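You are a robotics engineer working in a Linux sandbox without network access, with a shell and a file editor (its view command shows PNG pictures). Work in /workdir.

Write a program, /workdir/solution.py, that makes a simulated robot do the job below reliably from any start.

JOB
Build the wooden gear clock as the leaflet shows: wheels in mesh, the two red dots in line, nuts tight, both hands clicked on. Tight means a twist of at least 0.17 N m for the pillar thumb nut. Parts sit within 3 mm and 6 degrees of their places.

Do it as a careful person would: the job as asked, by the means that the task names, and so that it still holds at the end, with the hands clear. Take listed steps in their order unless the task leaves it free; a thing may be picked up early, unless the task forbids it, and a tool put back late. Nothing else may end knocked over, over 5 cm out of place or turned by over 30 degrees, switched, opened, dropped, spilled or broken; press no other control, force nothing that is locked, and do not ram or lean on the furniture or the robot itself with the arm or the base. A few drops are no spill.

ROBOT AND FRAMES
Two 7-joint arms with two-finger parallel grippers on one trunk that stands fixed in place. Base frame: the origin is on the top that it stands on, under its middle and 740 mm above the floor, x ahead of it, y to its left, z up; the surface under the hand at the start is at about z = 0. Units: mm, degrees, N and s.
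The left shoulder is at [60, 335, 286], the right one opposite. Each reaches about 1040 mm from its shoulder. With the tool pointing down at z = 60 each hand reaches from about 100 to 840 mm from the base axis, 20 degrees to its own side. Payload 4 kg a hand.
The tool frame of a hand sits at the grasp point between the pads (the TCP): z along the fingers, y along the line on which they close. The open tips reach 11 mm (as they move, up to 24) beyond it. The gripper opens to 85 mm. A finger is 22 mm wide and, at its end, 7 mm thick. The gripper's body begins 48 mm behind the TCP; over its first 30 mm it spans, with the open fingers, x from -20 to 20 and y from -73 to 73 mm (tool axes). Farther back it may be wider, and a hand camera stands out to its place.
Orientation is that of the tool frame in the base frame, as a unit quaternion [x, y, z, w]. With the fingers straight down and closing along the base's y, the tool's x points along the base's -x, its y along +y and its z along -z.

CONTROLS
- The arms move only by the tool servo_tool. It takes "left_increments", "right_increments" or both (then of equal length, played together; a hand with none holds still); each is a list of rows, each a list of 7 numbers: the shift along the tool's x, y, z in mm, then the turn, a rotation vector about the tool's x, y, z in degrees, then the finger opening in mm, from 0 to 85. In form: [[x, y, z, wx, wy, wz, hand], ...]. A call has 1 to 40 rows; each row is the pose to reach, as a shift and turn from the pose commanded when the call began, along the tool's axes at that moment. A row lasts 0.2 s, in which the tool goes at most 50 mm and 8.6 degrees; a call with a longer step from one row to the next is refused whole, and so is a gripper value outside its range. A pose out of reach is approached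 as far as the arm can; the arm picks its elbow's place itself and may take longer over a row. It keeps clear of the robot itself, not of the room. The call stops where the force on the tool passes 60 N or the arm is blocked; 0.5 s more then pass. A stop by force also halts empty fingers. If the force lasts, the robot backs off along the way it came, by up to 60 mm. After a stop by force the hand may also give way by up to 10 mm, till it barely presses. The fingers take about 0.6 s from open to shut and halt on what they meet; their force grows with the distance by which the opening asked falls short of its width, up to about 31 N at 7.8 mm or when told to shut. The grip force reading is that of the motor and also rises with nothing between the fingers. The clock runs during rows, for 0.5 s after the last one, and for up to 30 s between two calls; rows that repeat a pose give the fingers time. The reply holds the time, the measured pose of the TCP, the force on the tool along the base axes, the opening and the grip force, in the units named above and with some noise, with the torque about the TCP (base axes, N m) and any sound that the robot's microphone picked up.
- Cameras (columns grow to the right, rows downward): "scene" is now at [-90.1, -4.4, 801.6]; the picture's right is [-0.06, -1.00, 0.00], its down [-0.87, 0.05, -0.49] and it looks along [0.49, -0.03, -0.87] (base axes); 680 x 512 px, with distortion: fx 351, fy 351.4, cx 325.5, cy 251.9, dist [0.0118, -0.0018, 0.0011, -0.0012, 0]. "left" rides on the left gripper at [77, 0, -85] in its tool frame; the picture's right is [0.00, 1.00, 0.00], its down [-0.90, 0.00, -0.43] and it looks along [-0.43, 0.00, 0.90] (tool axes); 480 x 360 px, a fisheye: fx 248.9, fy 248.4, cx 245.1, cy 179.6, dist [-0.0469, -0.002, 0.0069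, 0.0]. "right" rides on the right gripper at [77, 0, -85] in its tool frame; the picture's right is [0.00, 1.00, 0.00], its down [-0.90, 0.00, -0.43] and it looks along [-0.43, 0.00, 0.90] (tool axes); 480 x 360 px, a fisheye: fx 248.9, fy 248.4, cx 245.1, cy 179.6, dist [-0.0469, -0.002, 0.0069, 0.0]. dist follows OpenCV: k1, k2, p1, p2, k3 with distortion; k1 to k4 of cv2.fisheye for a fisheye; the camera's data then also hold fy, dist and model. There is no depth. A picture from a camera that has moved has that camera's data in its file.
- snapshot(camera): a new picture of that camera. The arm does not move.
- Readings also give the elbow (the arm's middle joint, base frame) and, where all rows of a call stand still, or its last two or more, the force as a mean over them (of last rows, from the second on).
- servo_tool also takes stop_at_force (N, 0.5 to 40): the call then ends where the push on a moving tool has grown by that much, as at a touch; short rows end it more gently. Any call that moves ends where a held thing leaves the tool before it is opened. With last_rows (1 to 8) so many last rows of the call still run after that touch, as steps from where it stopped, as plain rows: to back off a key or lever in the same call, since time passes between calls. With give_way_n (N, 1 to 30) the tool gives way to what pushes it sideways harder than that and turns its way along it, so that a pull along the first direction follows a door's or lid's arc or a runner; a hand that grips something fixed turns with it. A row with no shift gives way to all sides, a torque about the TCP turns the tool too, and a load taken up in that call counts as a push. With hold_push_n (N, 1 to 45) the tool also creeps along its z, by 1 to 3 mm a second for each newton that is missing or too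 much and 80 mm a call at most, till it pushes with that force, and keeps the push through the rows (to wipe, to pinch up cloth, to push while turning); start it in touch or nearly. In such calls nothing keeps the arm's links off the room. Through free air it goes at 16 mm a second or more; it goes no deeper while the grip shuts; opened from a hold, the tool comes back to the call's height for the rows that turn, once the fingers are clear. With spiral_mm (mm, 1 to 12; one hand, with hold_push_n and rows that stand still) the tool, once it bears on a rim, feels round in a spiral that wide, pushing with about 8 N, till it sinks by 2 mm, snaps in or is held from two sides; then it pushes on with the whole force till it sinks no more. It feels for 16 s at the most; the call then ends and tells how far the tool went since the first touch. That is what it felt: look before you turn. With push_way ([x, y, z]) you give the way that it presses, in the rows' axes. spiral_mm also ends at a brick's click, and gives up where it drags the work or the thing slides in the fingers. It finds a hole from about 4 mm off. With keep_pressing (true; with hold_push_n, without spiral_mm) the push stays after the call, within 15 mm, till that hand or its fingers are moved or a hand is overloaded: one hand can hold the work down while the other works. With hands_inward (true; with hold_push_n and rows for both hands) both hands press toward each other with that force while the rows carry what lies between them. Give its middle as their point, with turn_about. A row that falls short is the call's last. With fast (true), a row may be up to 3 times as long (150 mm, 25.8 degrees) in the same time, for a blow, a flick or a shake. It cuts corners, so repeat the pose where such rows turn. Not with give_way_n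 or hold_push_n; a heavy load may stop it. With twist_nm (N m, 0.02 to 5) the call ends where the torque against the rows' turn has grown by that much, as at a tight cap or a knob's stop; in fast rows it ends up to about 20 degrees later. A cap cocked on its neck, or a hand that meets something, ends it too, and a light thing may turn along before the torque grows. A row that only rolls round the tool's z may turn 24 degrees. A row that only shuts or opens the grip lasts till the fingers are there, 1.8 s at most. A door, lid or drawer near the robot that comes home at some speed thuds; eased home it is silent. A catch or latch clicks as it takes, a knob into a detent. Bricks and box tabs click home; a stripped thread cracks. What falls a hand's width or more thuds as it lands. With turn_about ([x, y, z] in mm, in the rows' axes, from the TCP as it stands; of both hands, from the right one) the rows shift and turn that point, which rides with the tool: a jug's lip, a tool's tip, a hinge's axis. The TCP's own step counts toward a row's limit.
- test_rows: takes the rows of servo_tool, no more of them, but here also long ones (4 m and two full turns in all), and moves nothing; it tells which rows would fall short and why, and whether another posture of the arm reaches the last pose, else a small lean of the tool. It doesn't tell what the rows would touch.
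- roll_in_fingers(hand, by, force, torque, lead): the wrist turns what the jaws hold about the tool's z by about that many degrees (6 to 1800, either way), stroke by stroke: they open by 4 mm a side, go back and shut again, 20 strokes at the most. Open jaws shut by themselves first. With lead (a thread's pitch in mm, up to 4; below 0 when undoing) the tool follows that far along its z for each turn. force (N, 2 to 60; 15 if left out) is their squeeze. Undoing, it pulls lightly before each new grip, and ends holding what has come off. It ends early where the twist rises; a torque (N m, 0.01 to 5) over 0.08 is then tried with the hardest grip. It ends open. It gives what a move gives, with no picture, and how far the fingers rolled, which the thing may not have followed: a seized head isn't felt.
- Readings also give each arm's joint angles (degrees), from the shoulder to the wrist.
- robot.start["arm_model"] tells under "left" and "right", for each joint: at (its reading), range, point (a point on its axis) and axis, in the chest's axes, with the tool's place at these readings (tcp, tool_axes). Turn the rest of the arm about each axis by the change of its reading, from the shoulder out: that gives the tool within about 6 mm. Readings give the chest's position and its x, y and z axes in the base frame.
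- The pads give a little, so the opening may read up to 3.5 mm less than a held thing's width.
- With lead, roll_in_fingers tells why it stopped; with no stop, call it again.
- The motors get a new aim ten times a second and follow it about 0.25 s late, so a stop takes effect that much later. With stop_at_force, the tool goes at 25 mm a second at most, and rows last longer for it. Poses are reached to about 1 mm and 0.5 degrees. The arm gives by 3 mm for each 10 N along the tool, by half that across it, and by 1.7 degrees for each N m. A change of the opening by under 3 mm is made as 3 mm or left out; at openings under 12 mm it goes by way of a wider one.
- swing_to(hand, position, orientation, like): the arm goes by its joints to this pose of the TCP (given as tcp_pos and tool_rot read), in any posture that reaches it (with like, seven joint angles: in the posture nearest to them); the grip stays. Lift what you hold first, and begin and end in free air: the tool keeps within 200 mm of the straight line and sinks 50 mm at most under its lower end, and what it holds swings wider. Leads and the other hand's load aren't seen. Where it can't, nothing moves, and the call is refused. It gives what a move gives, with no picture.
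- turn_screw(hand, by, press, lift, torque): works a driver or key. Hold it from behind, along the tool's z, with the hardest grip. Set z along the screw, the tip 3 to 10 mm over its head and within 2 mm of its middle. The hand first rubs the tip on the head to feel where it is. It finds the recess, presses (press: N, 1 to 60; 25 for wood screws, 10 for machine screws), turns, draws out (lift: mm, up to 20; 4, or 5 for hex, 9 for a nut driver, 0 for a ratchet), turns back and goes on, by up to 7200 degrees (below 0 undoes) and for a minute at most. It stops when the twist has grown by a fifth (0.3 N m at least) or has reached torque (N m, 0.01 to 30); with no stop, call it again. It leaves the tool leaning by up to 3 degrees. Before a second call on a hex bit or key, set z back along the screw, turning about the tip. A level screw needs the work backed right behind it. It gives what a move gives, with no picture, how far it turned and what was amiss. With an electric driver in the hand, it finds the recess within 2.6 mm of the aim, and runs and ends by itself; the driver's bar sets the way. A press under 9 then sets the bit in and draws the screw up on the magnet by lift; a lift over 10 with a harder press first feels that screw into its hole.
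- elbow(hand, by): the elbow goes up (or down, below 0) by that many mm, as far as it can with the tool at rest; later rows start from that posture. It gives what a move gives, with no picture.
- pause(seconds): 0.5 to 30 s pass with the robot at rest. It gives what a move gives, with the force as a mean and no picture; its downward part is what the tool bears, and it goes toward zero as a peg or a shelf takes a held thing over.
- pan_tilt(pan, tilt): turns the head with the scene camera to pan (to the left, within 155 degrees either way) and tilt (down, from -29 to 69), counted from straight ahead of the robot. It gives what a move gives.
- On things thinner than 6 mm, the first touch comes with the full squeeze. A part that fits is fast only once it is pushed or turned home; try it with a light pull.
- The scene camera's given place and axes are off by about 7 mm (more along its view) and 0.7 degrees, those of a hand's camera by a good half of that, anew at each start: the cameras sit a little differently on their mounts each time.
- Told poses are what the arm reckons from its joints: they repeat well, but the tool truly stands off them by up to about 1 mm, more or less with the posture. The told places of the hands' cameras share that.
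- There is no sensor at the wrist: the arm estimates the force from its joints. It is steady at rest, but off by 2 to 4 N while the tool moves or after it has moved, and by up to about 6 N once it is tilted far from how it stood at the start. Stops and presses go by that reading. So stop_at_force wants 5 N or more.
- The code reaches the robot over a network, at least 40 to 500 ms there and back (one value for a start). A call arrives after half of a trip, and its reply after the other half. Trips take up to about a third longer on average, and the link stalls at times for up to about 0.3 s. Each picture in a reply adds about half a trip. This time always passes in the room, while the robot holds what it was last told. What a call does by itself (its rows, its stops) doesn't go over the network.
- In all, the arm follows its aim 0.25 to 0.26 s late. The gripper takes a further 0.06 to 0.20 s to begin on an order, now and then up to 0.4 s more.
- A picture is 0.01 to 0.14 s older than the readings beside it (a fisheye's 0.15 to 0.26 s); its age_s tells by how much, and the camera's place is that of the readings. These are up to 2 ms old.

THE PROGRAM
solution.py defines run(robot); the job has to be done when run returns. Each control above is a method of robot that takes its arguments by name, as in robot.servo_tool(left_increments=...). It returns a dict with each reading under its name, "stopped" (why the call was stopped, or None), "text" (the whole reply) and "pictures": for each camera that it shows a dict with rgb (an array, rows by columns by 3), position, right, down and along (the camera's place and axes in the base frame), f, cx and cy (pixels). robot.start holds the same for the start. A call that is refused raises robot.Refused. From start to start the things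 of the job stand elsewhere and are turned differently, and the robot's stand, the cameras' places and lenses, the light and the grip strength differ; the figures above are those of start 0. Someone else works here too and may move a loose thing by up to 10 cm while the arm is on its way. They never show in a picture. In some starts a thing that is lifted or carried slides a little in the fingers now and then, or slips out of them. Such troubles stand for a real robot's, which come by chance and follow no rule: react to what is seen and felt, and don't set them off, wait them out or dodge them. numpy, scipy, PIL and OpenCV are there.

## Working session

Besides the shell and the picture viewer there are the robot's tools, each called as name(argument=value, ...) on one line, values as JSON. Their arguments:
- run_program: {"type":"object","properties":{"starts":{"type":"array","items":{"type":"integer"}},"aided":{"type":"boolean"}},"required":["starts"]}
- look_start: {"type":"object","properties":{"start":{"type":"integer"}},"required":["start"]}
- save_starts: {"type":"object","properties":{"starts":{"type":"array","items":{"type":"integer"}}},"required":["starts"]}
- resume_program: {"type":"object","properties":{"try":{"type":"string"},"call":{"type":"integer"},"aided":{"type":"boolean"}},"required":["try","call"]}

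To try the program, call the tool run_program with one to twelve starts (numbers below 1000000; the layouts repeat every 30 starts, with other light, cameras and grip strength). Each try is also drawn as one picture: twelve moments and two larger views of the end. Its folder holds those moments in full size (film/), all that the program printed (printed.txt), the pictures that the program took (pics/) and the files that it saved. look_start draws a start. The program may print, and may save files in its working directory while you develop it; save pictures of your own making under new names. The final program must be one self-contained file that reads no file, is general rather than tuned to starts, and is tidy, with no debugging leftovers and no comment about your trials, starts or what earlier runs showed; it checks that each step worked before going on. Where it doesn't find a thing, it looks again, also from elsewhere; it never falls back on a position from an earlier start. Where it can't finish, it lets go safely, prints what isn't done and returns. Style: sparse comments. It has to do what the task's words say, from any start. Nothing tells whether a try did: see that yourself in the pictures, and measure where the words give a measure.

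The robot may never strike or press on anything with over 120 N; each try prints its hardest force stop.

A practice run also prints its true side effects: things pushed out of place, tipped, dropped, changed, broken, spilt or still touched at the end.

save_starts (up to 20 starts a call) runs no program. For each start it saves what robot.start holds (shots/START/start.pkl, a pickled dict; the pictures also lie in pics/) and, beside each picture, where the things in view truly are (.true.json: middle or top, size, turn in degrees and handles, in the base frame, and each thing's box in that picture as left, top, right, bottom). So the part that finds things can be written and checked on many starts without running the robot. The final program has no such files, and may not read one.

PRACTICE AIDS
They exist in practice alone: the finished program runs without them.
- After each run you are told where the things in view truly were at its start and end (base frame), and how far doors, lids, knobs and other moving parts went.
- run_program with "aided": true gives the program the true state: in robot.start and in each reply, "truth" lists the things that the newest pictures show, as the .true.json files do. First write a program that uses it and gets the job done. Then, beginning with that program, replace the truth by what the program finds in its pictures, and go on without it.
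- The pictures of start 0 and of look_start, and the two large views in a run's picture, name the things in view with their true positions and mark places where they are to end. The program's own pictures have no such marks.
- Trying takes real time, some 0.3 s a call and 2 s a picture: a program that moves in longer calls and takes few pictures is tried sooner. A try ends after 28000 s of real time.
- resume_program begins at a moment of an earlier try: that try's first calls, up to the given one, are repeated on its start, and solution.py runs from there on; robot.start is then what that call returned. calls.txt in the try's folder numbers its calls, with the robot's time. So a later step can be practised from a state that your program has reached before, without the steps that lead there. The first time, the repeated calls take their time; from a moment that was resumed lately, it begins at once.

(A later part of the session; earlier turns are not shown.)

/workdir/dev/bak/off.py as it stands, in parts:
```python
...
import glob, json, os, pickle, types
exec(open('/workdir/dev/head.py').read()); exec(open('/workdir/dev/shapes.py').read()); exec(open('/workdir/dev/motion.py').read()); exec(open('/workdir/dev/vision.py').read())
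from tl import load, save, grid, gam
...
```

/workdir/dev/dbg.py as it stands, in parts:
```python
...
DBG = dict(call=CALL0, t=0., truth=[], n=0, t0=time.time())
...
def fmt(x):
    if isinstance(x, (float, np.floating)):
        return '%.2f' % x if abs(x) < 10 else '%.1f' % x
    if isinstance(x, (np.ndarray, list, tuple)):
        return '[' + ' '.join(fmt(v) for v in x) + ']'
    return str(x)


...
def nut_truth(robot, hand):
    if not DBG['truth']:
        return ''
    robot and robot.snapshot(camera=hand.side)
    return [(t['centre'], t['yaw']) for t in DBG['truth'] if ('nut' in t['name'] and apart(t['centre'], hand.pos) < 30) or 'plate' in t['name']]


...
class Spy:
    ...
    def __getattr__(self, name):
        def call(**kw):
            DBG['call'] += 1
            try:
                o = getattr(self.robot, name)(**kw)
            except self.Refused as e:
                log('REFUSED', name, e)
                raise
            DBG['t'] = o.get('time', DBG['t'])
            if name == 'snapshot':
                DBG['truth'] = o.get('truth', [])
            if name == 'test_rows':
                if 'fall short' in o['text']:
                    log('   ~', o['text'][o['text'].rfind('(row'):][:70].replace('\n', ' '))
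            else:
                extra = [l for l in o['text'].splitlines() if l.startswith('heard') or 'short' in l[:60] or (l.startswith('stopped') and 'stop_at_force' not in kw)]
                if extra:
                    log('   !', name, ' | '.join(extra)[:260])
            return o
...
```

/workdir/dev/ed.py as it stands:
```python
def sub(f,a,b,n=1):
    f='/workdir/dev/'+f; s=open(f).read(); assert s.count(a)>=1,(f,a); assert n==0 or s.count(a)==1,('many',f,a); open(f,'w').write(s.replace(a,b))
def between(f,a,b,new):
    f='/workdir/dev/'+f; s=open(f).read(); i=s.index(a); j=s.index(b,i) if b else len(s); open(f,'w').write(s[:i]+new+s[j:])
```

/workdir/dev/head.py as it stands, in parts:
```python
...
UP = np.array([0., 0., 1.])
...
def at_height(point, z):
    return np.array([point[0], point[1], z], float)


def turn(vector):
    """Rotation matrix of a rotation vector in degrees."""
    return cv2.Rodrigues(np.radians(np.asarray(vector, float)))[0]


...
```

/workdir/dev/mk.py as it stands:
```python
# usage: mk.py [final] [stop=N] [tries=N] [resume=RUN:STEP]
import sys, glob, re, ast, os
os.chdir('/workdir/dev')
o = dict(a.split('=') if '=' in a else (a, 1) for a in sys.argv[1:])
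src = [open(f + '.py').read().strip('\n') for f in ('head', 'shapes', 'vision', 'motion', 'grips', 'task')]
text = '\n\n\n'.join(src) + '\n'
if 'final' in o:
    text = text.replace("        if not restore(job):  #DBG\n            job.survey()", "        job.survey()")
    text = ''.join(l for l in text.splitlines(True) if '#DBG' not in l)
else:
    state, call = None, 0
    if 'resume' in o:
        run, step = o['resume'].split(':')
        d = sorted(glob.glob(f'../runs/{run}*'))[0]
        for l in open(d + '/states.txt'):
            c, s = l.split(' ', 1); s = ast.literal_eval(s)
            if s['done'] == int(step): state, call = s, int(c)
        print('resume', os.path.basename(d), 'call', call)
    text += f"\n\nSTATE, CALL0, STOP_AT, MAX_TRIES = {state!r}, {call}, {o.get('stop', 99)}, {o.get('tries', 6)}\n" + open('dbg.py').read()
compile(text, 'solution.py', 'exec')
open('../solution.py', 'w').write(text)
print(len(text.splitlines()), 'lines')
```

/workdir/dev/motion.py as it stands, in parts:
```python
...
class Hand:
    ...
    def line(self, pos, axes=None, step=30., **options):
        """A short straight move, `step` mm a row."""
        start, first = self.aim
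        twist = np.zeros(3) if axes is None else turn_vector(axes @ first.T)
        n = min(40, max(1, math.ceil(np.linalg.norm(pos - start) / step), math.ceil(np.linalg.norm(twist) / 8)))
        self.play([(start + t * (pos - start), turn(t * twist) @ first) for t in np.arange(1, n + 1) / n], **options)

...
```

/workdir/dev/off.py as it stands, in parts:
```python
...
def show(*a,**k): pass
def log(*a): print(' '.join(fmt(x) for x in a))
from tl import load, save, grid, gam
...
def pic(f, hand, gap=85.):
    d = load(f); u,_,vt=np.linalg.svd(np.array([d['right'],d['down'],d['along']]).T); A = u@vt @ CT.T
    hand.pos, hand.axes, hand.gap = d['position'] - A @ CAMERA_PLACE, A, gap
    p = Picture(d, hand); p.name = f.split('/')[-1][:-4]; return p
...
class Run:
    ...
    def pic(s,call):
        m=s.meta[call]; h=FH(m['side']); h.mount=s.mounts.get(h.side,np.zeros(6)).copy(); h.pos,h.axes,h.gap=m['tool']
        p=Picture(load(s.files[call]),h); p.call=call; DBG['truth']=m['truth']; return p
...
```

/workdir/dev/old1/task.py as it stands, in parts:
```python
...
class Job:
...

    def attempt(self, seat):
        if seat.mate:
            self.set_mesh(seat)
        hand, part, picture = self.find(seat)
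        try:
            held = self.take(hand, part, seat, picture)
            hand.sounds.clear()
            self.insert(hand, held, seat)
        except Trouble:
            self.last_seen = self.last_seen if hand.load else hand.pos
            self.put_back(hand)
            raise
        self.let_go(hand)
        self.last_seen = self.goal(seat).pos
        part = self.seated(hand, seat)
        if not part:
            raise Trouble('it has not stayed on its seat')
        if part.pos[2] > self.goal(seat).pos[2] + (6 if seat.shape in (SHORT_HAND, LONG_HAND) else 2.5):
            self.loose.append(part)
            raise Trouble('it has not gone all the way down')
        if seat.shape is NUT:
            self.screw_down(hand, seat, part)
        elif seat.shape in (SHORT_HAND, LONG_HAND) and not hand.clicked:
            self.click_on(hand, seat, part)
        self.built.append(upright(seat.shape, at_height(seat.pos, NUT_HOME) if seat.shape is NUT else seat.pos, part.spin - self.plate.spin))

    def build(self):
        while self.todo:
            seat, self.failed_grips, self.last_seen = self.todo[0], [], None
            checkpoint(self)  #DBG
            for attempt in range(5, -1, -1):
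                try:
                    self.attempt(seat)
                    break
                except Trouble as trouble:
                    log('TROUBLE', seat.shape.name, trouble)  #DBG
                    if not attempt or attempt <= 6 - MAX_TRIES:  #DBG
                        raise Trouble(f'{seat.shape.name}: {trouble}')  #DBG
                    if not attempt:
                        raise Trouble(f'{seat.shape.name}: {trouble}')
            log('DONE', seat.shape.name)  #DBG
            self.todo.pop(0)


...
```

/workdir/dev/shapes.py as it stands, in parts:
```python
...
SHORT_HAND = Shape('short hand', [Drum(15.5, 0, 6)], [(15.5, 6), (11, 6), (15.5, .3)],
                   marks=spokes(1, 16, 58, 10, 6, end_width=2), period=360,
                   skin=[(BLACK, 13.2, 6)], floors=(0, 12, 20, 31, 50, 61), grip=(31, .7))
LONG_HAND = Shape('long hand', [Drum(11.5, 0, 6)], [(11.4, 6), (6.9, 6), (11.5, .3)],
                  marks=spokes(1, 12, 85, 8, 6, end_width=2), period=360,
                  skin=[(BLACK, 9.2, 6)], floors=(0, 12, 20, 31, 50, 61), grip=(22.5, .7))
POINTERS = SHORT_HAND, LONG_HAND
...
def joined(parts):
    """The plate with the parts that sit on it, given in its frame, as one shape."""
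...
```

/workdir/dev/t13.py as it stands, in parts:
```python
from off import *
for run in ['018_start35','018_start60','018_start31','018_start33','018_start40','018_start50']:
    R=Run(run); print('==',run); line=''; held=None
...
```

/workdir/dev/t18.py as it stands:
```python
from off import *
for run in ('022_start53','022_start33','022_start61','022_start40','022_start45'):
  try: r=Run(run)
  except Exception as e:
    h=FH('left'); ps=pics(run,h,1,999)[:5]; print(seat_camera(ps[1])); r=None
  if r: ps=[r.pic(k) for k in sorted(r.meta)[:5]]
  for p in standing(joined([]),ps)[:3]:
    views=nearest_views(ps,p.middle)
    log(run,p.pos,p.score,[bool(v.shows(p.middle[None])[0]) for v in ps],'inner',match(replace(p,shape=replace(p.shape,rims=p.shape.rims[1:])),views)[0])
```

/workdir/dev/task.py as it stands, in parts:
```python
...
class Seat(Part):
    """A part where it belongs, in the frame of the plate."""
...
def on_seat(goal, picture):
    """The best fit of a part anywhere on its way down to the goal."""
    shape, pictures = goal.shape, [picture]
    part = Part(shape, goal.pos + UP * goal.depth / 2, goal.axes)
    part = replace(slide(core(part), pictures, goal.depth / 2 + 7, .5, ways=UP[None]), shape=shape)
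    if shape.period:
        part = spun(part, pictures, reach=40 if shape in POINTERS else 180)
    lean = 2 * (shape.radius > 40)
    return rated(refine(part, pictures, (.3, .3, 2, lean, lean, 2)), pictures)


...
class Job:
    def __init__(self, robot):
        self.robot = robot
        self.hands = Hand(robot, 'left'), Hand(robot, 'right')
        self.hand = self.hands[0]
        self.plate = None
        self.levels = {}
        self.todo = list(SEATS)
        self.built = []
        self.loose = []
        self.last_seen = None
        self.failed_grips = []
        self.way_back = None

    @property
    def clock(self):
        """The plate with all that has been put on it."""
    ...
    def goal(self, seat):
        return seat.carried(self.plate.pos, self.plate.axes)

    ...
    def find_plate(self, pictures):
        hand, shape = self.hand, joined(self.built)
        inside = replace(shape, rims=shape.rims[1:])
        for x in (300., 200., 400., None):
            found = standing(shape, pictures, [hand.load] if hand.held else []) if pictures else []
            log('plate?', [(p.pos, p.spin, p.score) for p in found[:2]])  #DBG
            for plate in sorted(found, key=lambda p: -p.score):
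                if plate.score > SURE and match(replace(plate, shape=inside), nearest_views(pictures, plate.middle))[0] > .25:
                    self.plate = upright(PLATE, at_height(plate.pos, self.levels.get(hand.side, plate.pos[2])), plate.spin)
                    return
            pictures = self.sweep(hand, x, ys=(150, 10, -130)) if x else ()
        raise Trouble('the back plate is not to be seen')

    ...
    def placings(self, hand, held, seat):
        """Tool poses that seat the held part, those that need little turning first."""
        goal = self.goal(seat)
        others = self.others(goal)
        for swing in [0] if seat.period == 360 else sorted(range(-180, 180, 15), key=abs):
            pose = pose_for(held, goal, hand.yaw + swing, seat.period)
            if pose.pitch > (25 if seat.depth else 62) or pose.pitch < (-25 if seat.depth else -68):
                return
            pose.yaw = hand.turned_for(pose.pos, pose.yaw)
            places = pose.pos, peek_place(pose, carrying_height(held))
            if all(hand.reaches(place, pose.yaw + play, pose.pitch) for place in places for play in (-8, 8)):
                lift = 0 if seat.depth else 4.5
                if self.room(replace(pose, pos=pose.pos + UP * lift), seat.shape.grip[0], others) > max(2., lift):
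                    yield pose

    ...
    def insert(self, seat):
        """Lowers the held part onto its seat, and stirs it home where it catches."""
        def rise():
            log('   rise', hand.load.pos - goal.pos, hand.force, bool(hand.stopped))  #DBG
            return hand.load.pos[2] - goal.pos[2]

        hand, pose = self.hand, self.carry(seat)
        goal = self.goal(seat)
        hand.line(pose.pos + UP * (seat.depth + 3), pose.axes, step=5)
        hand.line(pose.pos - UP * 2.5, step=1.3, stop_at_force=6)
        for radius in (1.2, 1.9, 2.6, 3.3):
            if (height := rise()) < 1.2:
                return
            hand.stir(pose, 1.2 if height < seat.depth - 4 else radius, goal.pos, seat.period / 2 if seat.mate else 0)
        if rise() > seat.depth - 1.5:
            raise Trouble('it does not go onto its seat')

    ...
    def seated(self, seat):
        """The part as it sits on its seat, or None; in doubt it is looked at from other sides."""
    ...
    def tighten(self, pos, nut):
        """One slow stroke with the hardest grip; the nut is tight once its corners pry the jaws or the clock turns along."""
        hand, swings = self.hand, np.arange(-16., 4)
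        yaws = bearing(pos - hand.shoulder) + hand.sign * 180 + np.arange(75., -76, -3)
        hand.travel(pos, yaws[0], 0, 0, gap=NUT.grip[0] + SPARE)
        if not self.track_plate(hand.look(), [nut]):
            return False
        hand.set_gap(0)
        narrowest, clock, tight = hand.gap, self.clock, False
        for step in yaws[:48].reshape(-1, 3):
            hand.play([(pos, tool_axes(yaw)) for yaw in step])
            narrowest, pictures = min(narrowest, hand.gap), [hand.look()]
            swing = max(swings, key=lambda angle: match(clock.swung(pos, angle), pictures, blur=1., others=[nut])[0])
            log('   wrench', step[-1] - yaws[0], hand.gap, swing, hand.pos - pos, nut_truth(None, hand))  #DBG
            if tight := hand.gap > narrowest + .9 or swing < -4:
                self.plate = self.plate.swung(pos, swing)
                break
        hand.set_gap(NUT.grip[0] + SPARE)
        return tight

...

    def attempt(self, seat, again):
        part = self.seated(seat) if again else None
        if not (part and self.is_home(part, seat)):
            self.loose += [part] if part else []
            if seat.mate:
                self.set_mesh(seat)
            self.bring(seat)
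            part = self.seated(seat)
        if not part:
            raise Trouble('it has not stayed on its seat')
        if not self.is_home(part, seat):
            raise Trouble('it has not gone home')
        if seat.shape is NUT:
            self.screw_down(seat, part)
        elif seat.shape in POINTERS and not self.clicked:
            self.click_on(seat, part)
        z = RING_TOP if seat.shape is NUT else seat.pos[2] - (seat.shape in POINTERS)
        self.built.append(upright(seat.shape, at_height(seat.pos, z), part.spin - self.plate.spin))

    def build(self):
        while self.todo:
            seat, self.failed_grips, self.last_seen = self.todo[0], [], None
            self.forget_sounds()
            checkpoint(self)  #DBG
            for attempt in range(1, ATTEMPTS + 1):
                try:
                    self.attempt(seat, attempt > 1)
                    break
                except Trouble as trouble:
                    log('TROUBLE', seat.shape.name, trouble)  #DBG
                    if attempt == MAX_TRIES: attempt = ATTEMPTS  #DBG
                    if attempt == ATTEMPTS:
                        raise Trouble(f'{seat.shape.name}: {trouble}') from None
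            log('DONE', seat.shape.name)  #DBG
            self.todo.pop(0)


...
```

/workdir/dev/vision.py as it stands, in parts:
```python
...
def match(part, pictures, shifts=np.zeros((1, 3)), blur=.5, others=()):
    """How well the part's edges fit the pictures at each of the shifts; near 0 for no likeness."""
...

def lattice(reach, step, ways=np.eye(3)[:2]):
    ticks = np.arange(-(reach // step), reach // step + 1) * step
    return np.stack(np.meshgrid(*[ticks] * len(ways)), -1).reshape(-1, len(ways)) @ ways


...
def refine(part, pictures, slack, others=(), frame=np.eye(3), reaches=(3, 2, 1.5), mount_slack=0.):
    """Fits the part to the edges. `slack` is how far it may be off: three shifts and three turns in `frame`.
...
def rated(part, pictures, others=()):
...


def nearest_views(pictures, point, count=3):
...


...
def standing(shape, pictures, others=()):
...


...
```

```bash
cd /workdir/dev; python3 - <<'E'
from ed import *
sub('off.py',"def log(*a): print(' '.join(fmt(x) for x in a))","def say(*a): print(' '.join(fmt(x) for x in a))\ndef log(*a):\n    if os.environ.get('V'): say(*a)")
sub('task.py','''    def attempt(self, seat, again):
        part = self.seated(seat) if again else None
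''','''    def attempt(self, seat):
        part = self.seated(seat) if self.offered else None
''')
sub('task.py','self.attempt(seat, attempt > 1)\n','self.attempt(seat)\n')
sub('task.py','''            seat, self.failed_grips, self.last_seen = self.todo[0], [], None
''','''            seat, self.failed_grips, self.last_seen, self.offered = self.todo[0], [], None, False
''')
sub('task.py','''        self.way_back = None

''','''        self.way_back = None
        self.offered = False

''')
sub('task.py','''        goal = self.goal(seat)
        hand.line(pose.pos + UP * (seat.depth + 3), pose.axes, step=5)
''','''        goal, self.offered = self.goal(seat), True
        hand.line(pose.pos + UP * (seat.depth + 3), pose.axes, step=5)
''')
E
cat > t20.py <<'E'
from off import *
for run in ('022_start33','022_start40','018_start31','018_start35','018_start50','018_start60','021_start35'):
    try: r=Run(run)
    except Exception: continue
    for c in r.cases:
        if c['tag']=='seated' and c['part'].shape in POINTERS:
            p=r.pic(c['call']); q=c['part']
            mk=lambda q: match(replace(q,shape=replace(q.shape,rims=[],drums=[replace(q.shape.drums[0],smooth=False)])),[p])[0]
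            say(run,q.shape.name,q.score,mk(q))
            if q.shape is SHORT_HAND:
                g=on_seat(Seat(LONG_HAND,at_height(q.pos,80),turn(UP*(q.spin-115)),depth=5),p); say('    absent long',g.score,mk(g))
E
python3 t20.py | head -30
```

```text
022_start33 short hand 0.57 0.53
    absent long 0.32 0.03
022_start33 long hand 0.48 0.55
022_start40 short hand 0.56 0.55
    absent long 0.33 0.05
022_start40 long hand 0.45 0.54
018_start35 short hand 0.57 0.46
    absent long 0.29 0.06
018_start35 long hand 0.52 0.60
021_start35 short hand 0.60 0.51
    absent long 0.28 0.01
021_start35 long hand 0.49 0.57
```

```bash
cd /workdir/dev; python3 - <<'E'
from ed import *
sub('vision.py','''def lattice(''','''def marks_match(part, pictures):
    """How well the marks alone fit, as a round rim may belong to another thing."""
    bare = replace(part.shape, rims=[], drums=[replace(drum, smooth=False) for drum in part.shape.drums])
    return match(replace(part, shape=bare), pictures)[0]


def lattice(''')
sub('task.py','''        hand, shape = self.hand, joined(self.built)
        inside = replace(shape, rims=shape.rims[1:])
''','''        hand = self.hand
''')
sub('task.py','standing(shape, pictures, [hand.load] if hand.held else [])','standing(joined(self.built), pictures, [hand.load] if hand.held else [])')
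sub('task.py','match(replace(plate, shape=inside), nearest_views(pictures, plate.middle))[0] > .25','marks_match(plate, nearest_views(pictures, plate.middle)) > .2')
sub('task.py','''    return rated(refine(part, pictures, (.3, .3, 2, lean, lean, 2)), pictures)
''','''    part = rated(refine(part, pictures, (.3, .3, 2, lean, lean, 2)), pictures)
    return replace(part, score=min(part.score, marks_match(part, pictures) + .1)) if shape in POINTERS else part
''')
sub('t18.py',"log(run","say(run"); sub('t18.py',"match(replace(p,shape=replace(p.shape,rims=p.shape.rims[1:])),views)[0]","marks_match(p,views)")
E
python3 t18.py | cut -c1-120 | head -8; awk '$1>=455 && $1<=575' ../runs/022_start33/log.txt | grep -v -E '~|offset|near' | cut -c1-150 | head -50
```

```text
0.8777506689587761
022_start53 [327.1 -300.2 -9.62] 0.78 [False False False False False] inner 0.00
022_start53 [232.4 -13.5 -0.55] 0.66 [False False False True True] inner 0.64
022_start53 [290.7 237.3 -1.02] 0.11 [False True True True True] inner 0.05
022_start33 [305.4 -16.0 -0.26] 0.74 [False False False True True] inner 0.70
022_start33 [402.4 -282.7 -2.54] 0.43 [False False False False False] inner -0.01
022_start33 [344.5 226.8 -0.99] 0.10 [False True True True True] inner 0.03
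022_start61 [321.8 -14.3 -0.46] 0.82 [False False False True True] inner 0.74
456 726s rolled [-1.27 -1.19 -4.33] 31.7 None [[walnut b [307.0 -18.0 35.0] -90.0 0] [pillar t [373.0 -83.0 66.0] -75.0 0]]
457 738s    ! roll_in_fingers stopped: the twist at the wrist rose to the torque asked for
458 738s rolled [-1.17 -1.39 -4.53] 31.7 the twist at the wrist rose to the torque asked for [[walnut b [307.0 -18.0 35.0] -90.0 0] [pillar t [373.0 -
465 745s    plate [0.12 -1.07 0.00] -0.83 0.76 ERR[0.30 -0.50 0.20] T0 S0.2
465 745s seated? [-0.26 0.26 -5.62] 0.00 0.00 0.71 ERR[-0.40 -0.40 0.60] T0
465 745s DONE thumb nut
465 745s == step 9 thumb nut real 1408
473 752s inspected right thumb nut [272.1 -297.9 12.3] 0.00 -0.00 0.68 [0.68] ERR[0.10 0.10 -0.20] T0
474 752s grip right 17.8 [272.0 -298.0 39.4] -315.0 -8 to seat
481 758s hover [-0.11 -0.19 0.44] 0.75 ERR[0.00 -0.10 0.20] T0
483 763s closed 20.5 [-0.69 0.60 1.79] [-1.50 1.60 10.9] J [42 31 38 143 -39 22 -105]
485 764s in hand [-4.30 0.00 28.6] [0.00 -0.02 -0.00] [0.00 0.00 1.36] 0.66 ERR[0.40 -0.40 0.20] T0
493 771s in hand [-4.30 0.00 28.6] [0.00 0.00 -0.00] [-0.00 -0.00 -0.26] 0.29 ERR[0.80 -0.70 3.70] T5
493 771s    plate [0.28 0.60 0.00] -0.84 0.87 ERR[0.50 0.10 0.20] T0 S-0.7
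497 775s in hand [-4.30 0.00 28.6] [0.00 -0.00 0.00] [-0.00 0.00 0.05] 0.37 ERR[0.60 -1.30 4.40] T5
497 775s    plate [0.29 -0.00 0.00] 0.47 0.75 ERR[0.50 0.20 0.20] T0 S-0.2
499 777s    rise [0.47 -0.51 7.17] [-0.50 -0.10 2.70] True
500 781s    rise [0.25 0.05 4.17] [-1.80 -1.40 5.60] False
501 786s    rise [0.59 0.39 4.17] [-1.40 -0.30 6.90] False
502 790s    rise [0.32 0.65 4.08] [-1.00 -0.10 5.00] False
503 794s    rise [-0.42 0.85 4.17] [-0.70 1.40 6.60] False
503 794s    oops it does not go onto its seat
508 797s    plate [6.57 6.53 0.00] 0.15 0.16 ERR[-2.20 -7.30 0.20] T0 S3.5
508 797s plate? [[[310.8 -6.13 16.6] 119.0 0.18] [[293.0 -23.3 -1.28] 120.6 0.11]]
521 823s plate? [[[316.2 -4.40 -0.42] -4.42 0.74] [[298.2 -30.6 -0.68] 171.3 0.07]]
526 856s    plate [-0.02 -0.08 0.00] -0.04 0.78 ERR[0.10 -0.50 0.20] T0 S-0.5
529 862s set down [0.25 0.30 6.97] [-0.70 0.10 2.50] True -90.0 -8.09
531 864s TROUBLE thumb nut it does not go onto its seat
541 876s inspected left thumb nut [407.9 10.9 60.9] 0.00 10.5 0.71 [0.71] ERR[0.90 -0.10 0.40] T0
542 876s grip left 6.98 [407.9 10.9 86.7] 90.0 0 to seat
549 881s hover [-0.17 -0.22 0.19] 0.79 ERR[0.80 -0.30 0.60] T0
551 886s closed 20.5 [0.04 0.20 0.57] [-1.20 0.30 2.00] J [37 37 -9 99 8 44 41]
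553 887s in hand [0.24 0.00 26.4] [-0.00 0.00 0.00] [0.00 0.00 0.00] 0.69 ERR[-0.30 -0.30 -0.40] T0
559 892s in hand [0.24 0.00 26.4] [-0.00 0.00 -0.00] [-0.00 -0.00 0.00] 0.65 ERR[-0.10 -1.10 0.00] T0
559 892s    plate [1.17 -0.93 0.00] 0.16 0.81 ERR[1.30 -1.40 -0.10] T0 S-0.3
563 896s in hand [0.24 0.00 26.4] [-0.00 -0.00 -0.00] [-0.00 -0.00 -0.00] 0.60 ERR[0.20 -0.10 0.10] T0
563 896s    plate [-1.04 0.56 0.00] 0.11 0.71 ERR[0.30 -1.10 -0.10] T0 S-0.2
565 899s    rise [0.53 0.23 3.66] [-2.70 0.10 1.00] True
566 903s    rise [0.71 -0.55 3.76] [-1.00 0.40 6.70] False
567 907s    rise [0.56 -0.35 3.76] [-3.00 -0.40 8.50] False
568 911s    rise [-1.28 1.21 0.56] [-3.40 0.80 8.80] False
574 917s    plate [-0.79 0.39 0.00] 0.24 0.68 ERR[0.50 -1.30 -0.10] T0 S-0.1
574 917s seated? [0.27 0.18 0.69] 0.00 0.00 0.75 ERR[1.00 -0.60 0.50] T0
```

```bash
cd /workdir/dev; cat > rs.py <<'E'
# rs.py PREFIX... : rise sequences per insertion
import sys,glob,re,collections
out=collections.defaultdict(list)
for pre in sys.argv[1:]:
  for d in sorted(glob.glob(f'/workdir/runs/{pre}*/log.txt')):
    name,seq=None,[]
    for l in open(d):
        if '== step' in l: name=' '.join(l.split()[5:-2])
        if ' rise ' in l: seq.append(float(re.search(r'rise \[\S+ \S+ (\S+)\]',l).group(1)))
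        elif seq and '!' not in l: out[name].append((d.split('/')[-2].split('start')[1],seq)); seq=[]
for k,v in out.items():
    print(k,len(v),'first shot',sum(len(s)==1 for _,s in v),'|',' '.join(f"{a}:{'>'.join('%.0f'%x for x in s)}" for a,s in v if len(s)>1))
E
python3 rs.py 018 019 020 021 022
```

```text
cannon pinion 6 first shot 3 | 35:31>17>-2 33:32>31>13>-1 61:32>-1
arbor pin 5 first shot 3 | 35:7>-1 80:6>-1
minute wheel 5 first shot 3 | 35:25>-2 33:4>4>4>3>4
hour wheel 5 first shot 5 | 
ring pillar 16 first shot 10 | 33:37>17>-0 33:40>40>39>22>6 40:38>16>1 61:37>19>2>0 80:24>24>24>24>24 80:37>23>23>23>23
chapter ring 5 first shot 5 | 
thumb nut 15 first shot 6 | 35:1>1 33:7>4>4>4>4 33:4>4>4>1 40:2>2>2>1>1 40:1>1>1 61:4>4>1 61:7>7>7>7>7 61:6>6>6>6>6 61:5>5>5>5>5
short hand 3 first shot 2 | 40:5>1
long hand 3 first shot 0 | 35:5>1 33:3>3>3>3>3 40:6>6>6>1
```

```bash
cd /workdir/dev; python3 mk.py resume=022_start61:8 stop=10
```

```text
resume 022_start61 call 394
1778 lines
```

resume_program(try="022_start61", call=394, aided=true)

```text
start 61: the program ran to its end; ended at 1096 s after 218 calls; force stops 0; side effects: none; picture: runs/029_start61/film.png
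truly, at the start (base frame, mm): walnut back plate middle [319.0, -16.0, 35.0], turned -95.0 degrees; brass arbor pin middle [245.0, 248.0, 30.0], turned -62.0 degrees; cannon pinion middle [389.0, 191.0, 44.0], turned -98.0 degrees; minute wheel middle [294.0, 317.0, 30.0], turned -98.0 degrees; hour wheel middle [415.0, 299.0, 38.0], turned -98.0 degrees; chapter ring middle [403.0, -275.0, 23.0], turned -90.0 degrees; ring pillar middle [248.0, -175.0, 27.0], turned -90.0 degrees; ring pillar middle [248.0, -255.0, 27.0], turned -90.0 degrees; ring pillar middle [248.0, -335.0, 27.0], turned -90.0 degrees; pillar thumb nut middle [248.0, -215.0, 21.0], turned -90.0 degrees; pillar thumb nut middle [248.0, -295.0, 21.0], turned -90.0 degrees; pillar thumb nut middle [221.0, -409.0, 10.0], turned 176.0 degrees; short black pointer middle [388.0, -249.0, 23.0], turned -90.0 degrees; long black pointer middle [404.0, -301.0, 23.0], turned -90.0 degrees; chapter ring board middle [363.0, -275.0, 12.0], turned -90.0 degrees; gear clock leaflet middle [626.0, 5.0, 133.0], turned -88.0 degrees
truly, at the end (base frame, mm): walnut back plate middle [324.0, -13.0, 35.0], turned -97.0 degrees; brass arbor pin middle [286.0, 34.0, 41.0], turned -63.0 degrees; cannon pinion middle [324.0, -13.0, 59.0], turned -84.0 degrees; minute wheel middle [286.0, 33.0, 43.0], turned -97.0 degrees; hour wheel middle [324.0, -13.0, 60.0], turned -109.0 degrees; chapter ring middle [324.0, -12.0, 58.0], turned -97.0 degrees; ring pillar middle [358.0, 74.0, 43.0], turned -92.0 degrees; ring pillar middle [382.0, -85.0, 43.0], turned -104.0 degrees; ring pillar middle [232.0, -26.0, 43.0], turned -24.0 degrees; pillar thumb nut middle [381.0, -85.0, 66.0], turned -100.0 degrees; pillar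 thumb nut middle [358.0, 73.0, 66.0], turned -58.0 degrees; pillar thumb nut middle [221.0, -409.0, 10.0], turned 176.0 degrees; short black pointer middle [388.0, -249.0, 23.0], turned -90.0 degrees; long black pointer middle [404.0, -301.0, 23.0], turned -90.0 degrees; green cloth middle [232.0, 629.0, 17.0], its own corners [[191.0, 744.0, 1.0], [220.0, 652.0, 1.0], [348.0, 533.0, 1.0], [167.0, 592.0, 1.0]], 25% lying open; chapter ring board middle [363.0, -275.0, 12.0], turned -90.0 degrees
Stopped. dev stop.
Not fitted: thumb nut, short hand, long hand.
```

```bash
cd /workdir; grep -E 'rolled|wrench|seated|DONE|TROUBLE|rise|== ' runs/029_start61/log.txt | cut -c1-150 | head -60
```

```text
394 0s == step 8 thumb nut real 454
426 540s    rise [0.54 -0.25 4.36] [-0.90 -0.80 1.10] True
427 545s    rise [0.44 0.97 4.66] [-1.60 -0.40 6.90] False
428 549s    rise [-1.07 -1.63 1.16] [-2.80 -4.10 5.90] False
434 555s seated? [-0.32 0.03 0.66] 0.00 -0.00 0.71 ERR[-2.90 -1.50 -0.20] T0
443 602s rolled 540.0 [-1.63 -1.19 -1.55] 32.9 None [[[323.0 -16.0 35.0] -95.0] [[382.0 -87.0 71.0] 98.0]]
446 647s rolled 540.0 [-1.83 -1.39 -2.45] 31.5 None [[[323.0 -16.0 35.0] -95.0] [[382.0 -87.0 69.0] -77.0]]
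449 692s rolled 540.0 [-2.83 -1.69 -1.45] 31.5 None [[[323.0 -16.0 35.0] -96.0] [[381.0 -87.0 68.0] 104.0]]
452 736s rolled 495.0 [-2.73 -1.29 -1.35] 31.5 None [[[323.0 -16.0 35.0] -96.0] [[381.0 -87.0 67.0] -32.0]]
461 752s    wrench -6.00 21.7 -1.00 [-0.13 -0.49 0.35] [[[324.0 -15.0 35.0] -95.0] [[383.0 -87.0 67.0] -37.0]]
464 755s    wrench -15.0 21.7 -1.00 [0.17 -0.29 0.25] [[[324.0 -15.0 35.0] -95.0] [[383.0 -86.0 67.0] -47.0]]
467 758s    wrench -24.0 21.7 -1.00 [-0.03 -0.29 0.25] [[[324.0 -15.0 35.0] -95.0] [[383.0 -86.0 67.0] -56.0]]
470 761s    wrench -33.0 21.7 -1.00 [-0.03 -0.19 0.15] [[[324.0 -15.0 35.0] -95.0] [[383.0 -86.0 66.0] -65.0]]
473 764s    wrench -42.0 21.7 -1.00 [0.17 0.01 0.15] [[[324.0 -15.0 35.0] -95.0] [[383.0 -86.0 66.0] -74.0]]
476 768s    wrench -51.0 21.7 -1.00 [-0.03 0.01 0.05] [[[324.0 -15.0 35.0] -95.0] [[383.0 -86.0 66.0] -83.0]]
479 771s    wrench -60.0 21.7 -1.00 [-0.03 0.01 0.05] [[[324.0 -15.0 35.0] -95.0] [[383.0 -86.0 66.0] -92.0]]
482 774s    wrench -69.0 22.0 -1.00 [0.17 0.31 -0.05] [[[324.0 -15.0 35.0] -95.0] [[383.0 -86.0 66.0] -93.0]]
485 777s    wrench -78.0 21.7 -1.00 [0.47 0.41 -0.15] [[[324.0 -15.0 35.0] -95.0] [[383.0 -86.0 66.0] -93.0]]
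488 780s    wrench -87.0 20.6 -1.00 [0.27 0.21 -0.25] [[[324.0 -15.0 35.0] -95.0] [[383.0 -86.0 66.0] -93.0]]
491 783s    wrench -96.0 20.3 -1.00 [0.07 0.11 -0.25] [[[324.0 -15.0 35.0] -95.0] [[383.0 -86.0 66.0] -94.0]]
494 786s    wrench -105.0 20.6 -1.00 [-0.13 -0.09 -0.35] [[[324.0 -15.0 35.0] -96.0] [[383.0 -86.0 66.0] -100.0]]
497 790s    wrench -114.0 21.7 -1.00 [-0.33 -0.49 -0.45] [[[324.0 -15.0 35.0] -96.0] [[382.0 -87.0 66.0] -100.0]]
504 798s seated? [-0.07 0.08 -5.32] 0.00 0.00 0.64 ERR[-0.30 -0.00 -0.20] T0
504 798s DONE thumb nut
504 798s == step 9 thumb nut real 1171
537 834s    rise [-0.06 -0.27 1.57] [-1.20 0.50 2.30] True
538 838s    rise [-0.10 -0.17 1.47] [-0.70 -3.70 6.30] False
539 842s    rise [-0.10 -0.01 1.37] [-1.50 -1.40 5.50] False
540 847s    rise [-0.09 0.09 1.27] [-1.80 -1.60 5.90] False
541 851s    rise [0.07 1.27 1.27] [-0.90 -0.60 6.70] False
547 857s seated? [-0.24 0.17 -0.47] 0.00 0.00 0.71 ERR[-1.60 -1.10 -1.30] T0
556 904s rolled 540.0 [-0.74 1.58 -1.65] 32.5 None [[[324.0 -12.0 35.0] -96.0] [[357.0 75.0 71.0] 122.0]]
559 949s rolled 540.0 [0.76 2.48 -1.75] 31.5 None [[[325.0 -10.0 35.0] -96.0] [[358.0 76.0 69.0] -59.0]]
562 994s rolled 540.0 [2.76 2.68 -2.25] 31.5 None [[[325.0 -10.0 35.0] -97.0] [[360.0 76.0 68.0] 120.0]]
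565 1039s rolled 495.0 [2.16 2.98 -2.45] 31.5 None [[[325.0 -10.0 35.0] -97.0] [[360.0 76.0 67.0] -14.0]]
574 1053s    wrench -6.00 21.7 0.00 [-0.34 0.98 0.35] [[[324.0 -12.0 35.0] -96.0] [[357.0 74.0 67.0] -20.0]]
577 1056s    wrench -15.0 21.7 0.00 [-0.24 0.58 0.25] [[[324.0 -12.0 35.0] -96.0] [[357.0 74.0 66.0] -29.0]]
580 1059s    wrench -24.0 21.7 0.00 [0.16 0.18 0.15] [[[324.0 -13.0 35.0] -96.0] [[358.0 73.0 66.0] -39.0]]
583 1062s    wrench -33.0 21.7 0.00 [0.06 0.08 0.05] [[[324.0 -13.0 35.0] -96.0] [[358.0 73.0 66.0] -47.0]]
586 1066s    wrench -42.0 22.0 0.00 [-0.04 -0.22 -0.05] [[[324.0 -13.0 35.0] -96.0] [[358.0 73.0 66.0] -51.0]]
589 1069s    wrench -51.0 21.7 0.00 [-0.04 -0.62 -0.15] [[[324.0 -13.0 35.0] -96.0] [[358.0 73.0 66.0] -51.0]]
592 1072s    wrench -60.0 21.3 0.00 [-0.14 -0.52 -0.25] [[[324.0 -13.0 35.0] -96.0] [[358.0 73.0 66.0] -51.0]]
595 1075s    wrench -69.0 20.3 0.00 [-0.14 -0.42 -0.25] [[[324.0 -13.0 35.0] -96.0] [[358.0 73.0 66.0] -52.0]]
598 1078s    wrench -78.0 20.6 0.00 [-0.14 -0.52 -0.35] [[[324.0 -13.0 35.0] -96.0] [[358.0 73.0 66.0] -57.0]]
601 1081s    wrench -87.0 21.7 0.00 [-0.14 -0.42 -0.45] [[[324.0 -13.0 35.0] -97.0] [[358.0 73.0 66.0] -58.0]]
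608 1088s seated? [-0.11 -0.03 -4.88] 0.00 0.00 0.57 ERR[0.20 0.60 0.30] T0
608 1088s DONE thumb nut
608 1088s == step 10 thumb nut real 1935
```

```bash
cd /workdir/dev; python3 - <<'E'
from ed import *
sub('task.py','if (height := rise()) < 1.2:','if (height := rise()) < 2.5:')
sub('task.py','if rise() > seat.depth - 1.5:','if rise() > max(2.5, seat.depth - 1.5):')
sub('task.py',"hand.pos - pos, nut_truth(None, hand))","DBG['tq'].get(hand.side), nut_truth(None, hand))")
sub('dbg.py',"            if name == 'snapshot':","            if name == 'servo_tool':\n                DBG['tq'] = {s: o[s + '_wrist_torque'][2] for s in ('left', 'right')}\n            if name == 'snapshot':")
E
python3 mk.py
```

```text
1780 lines
```

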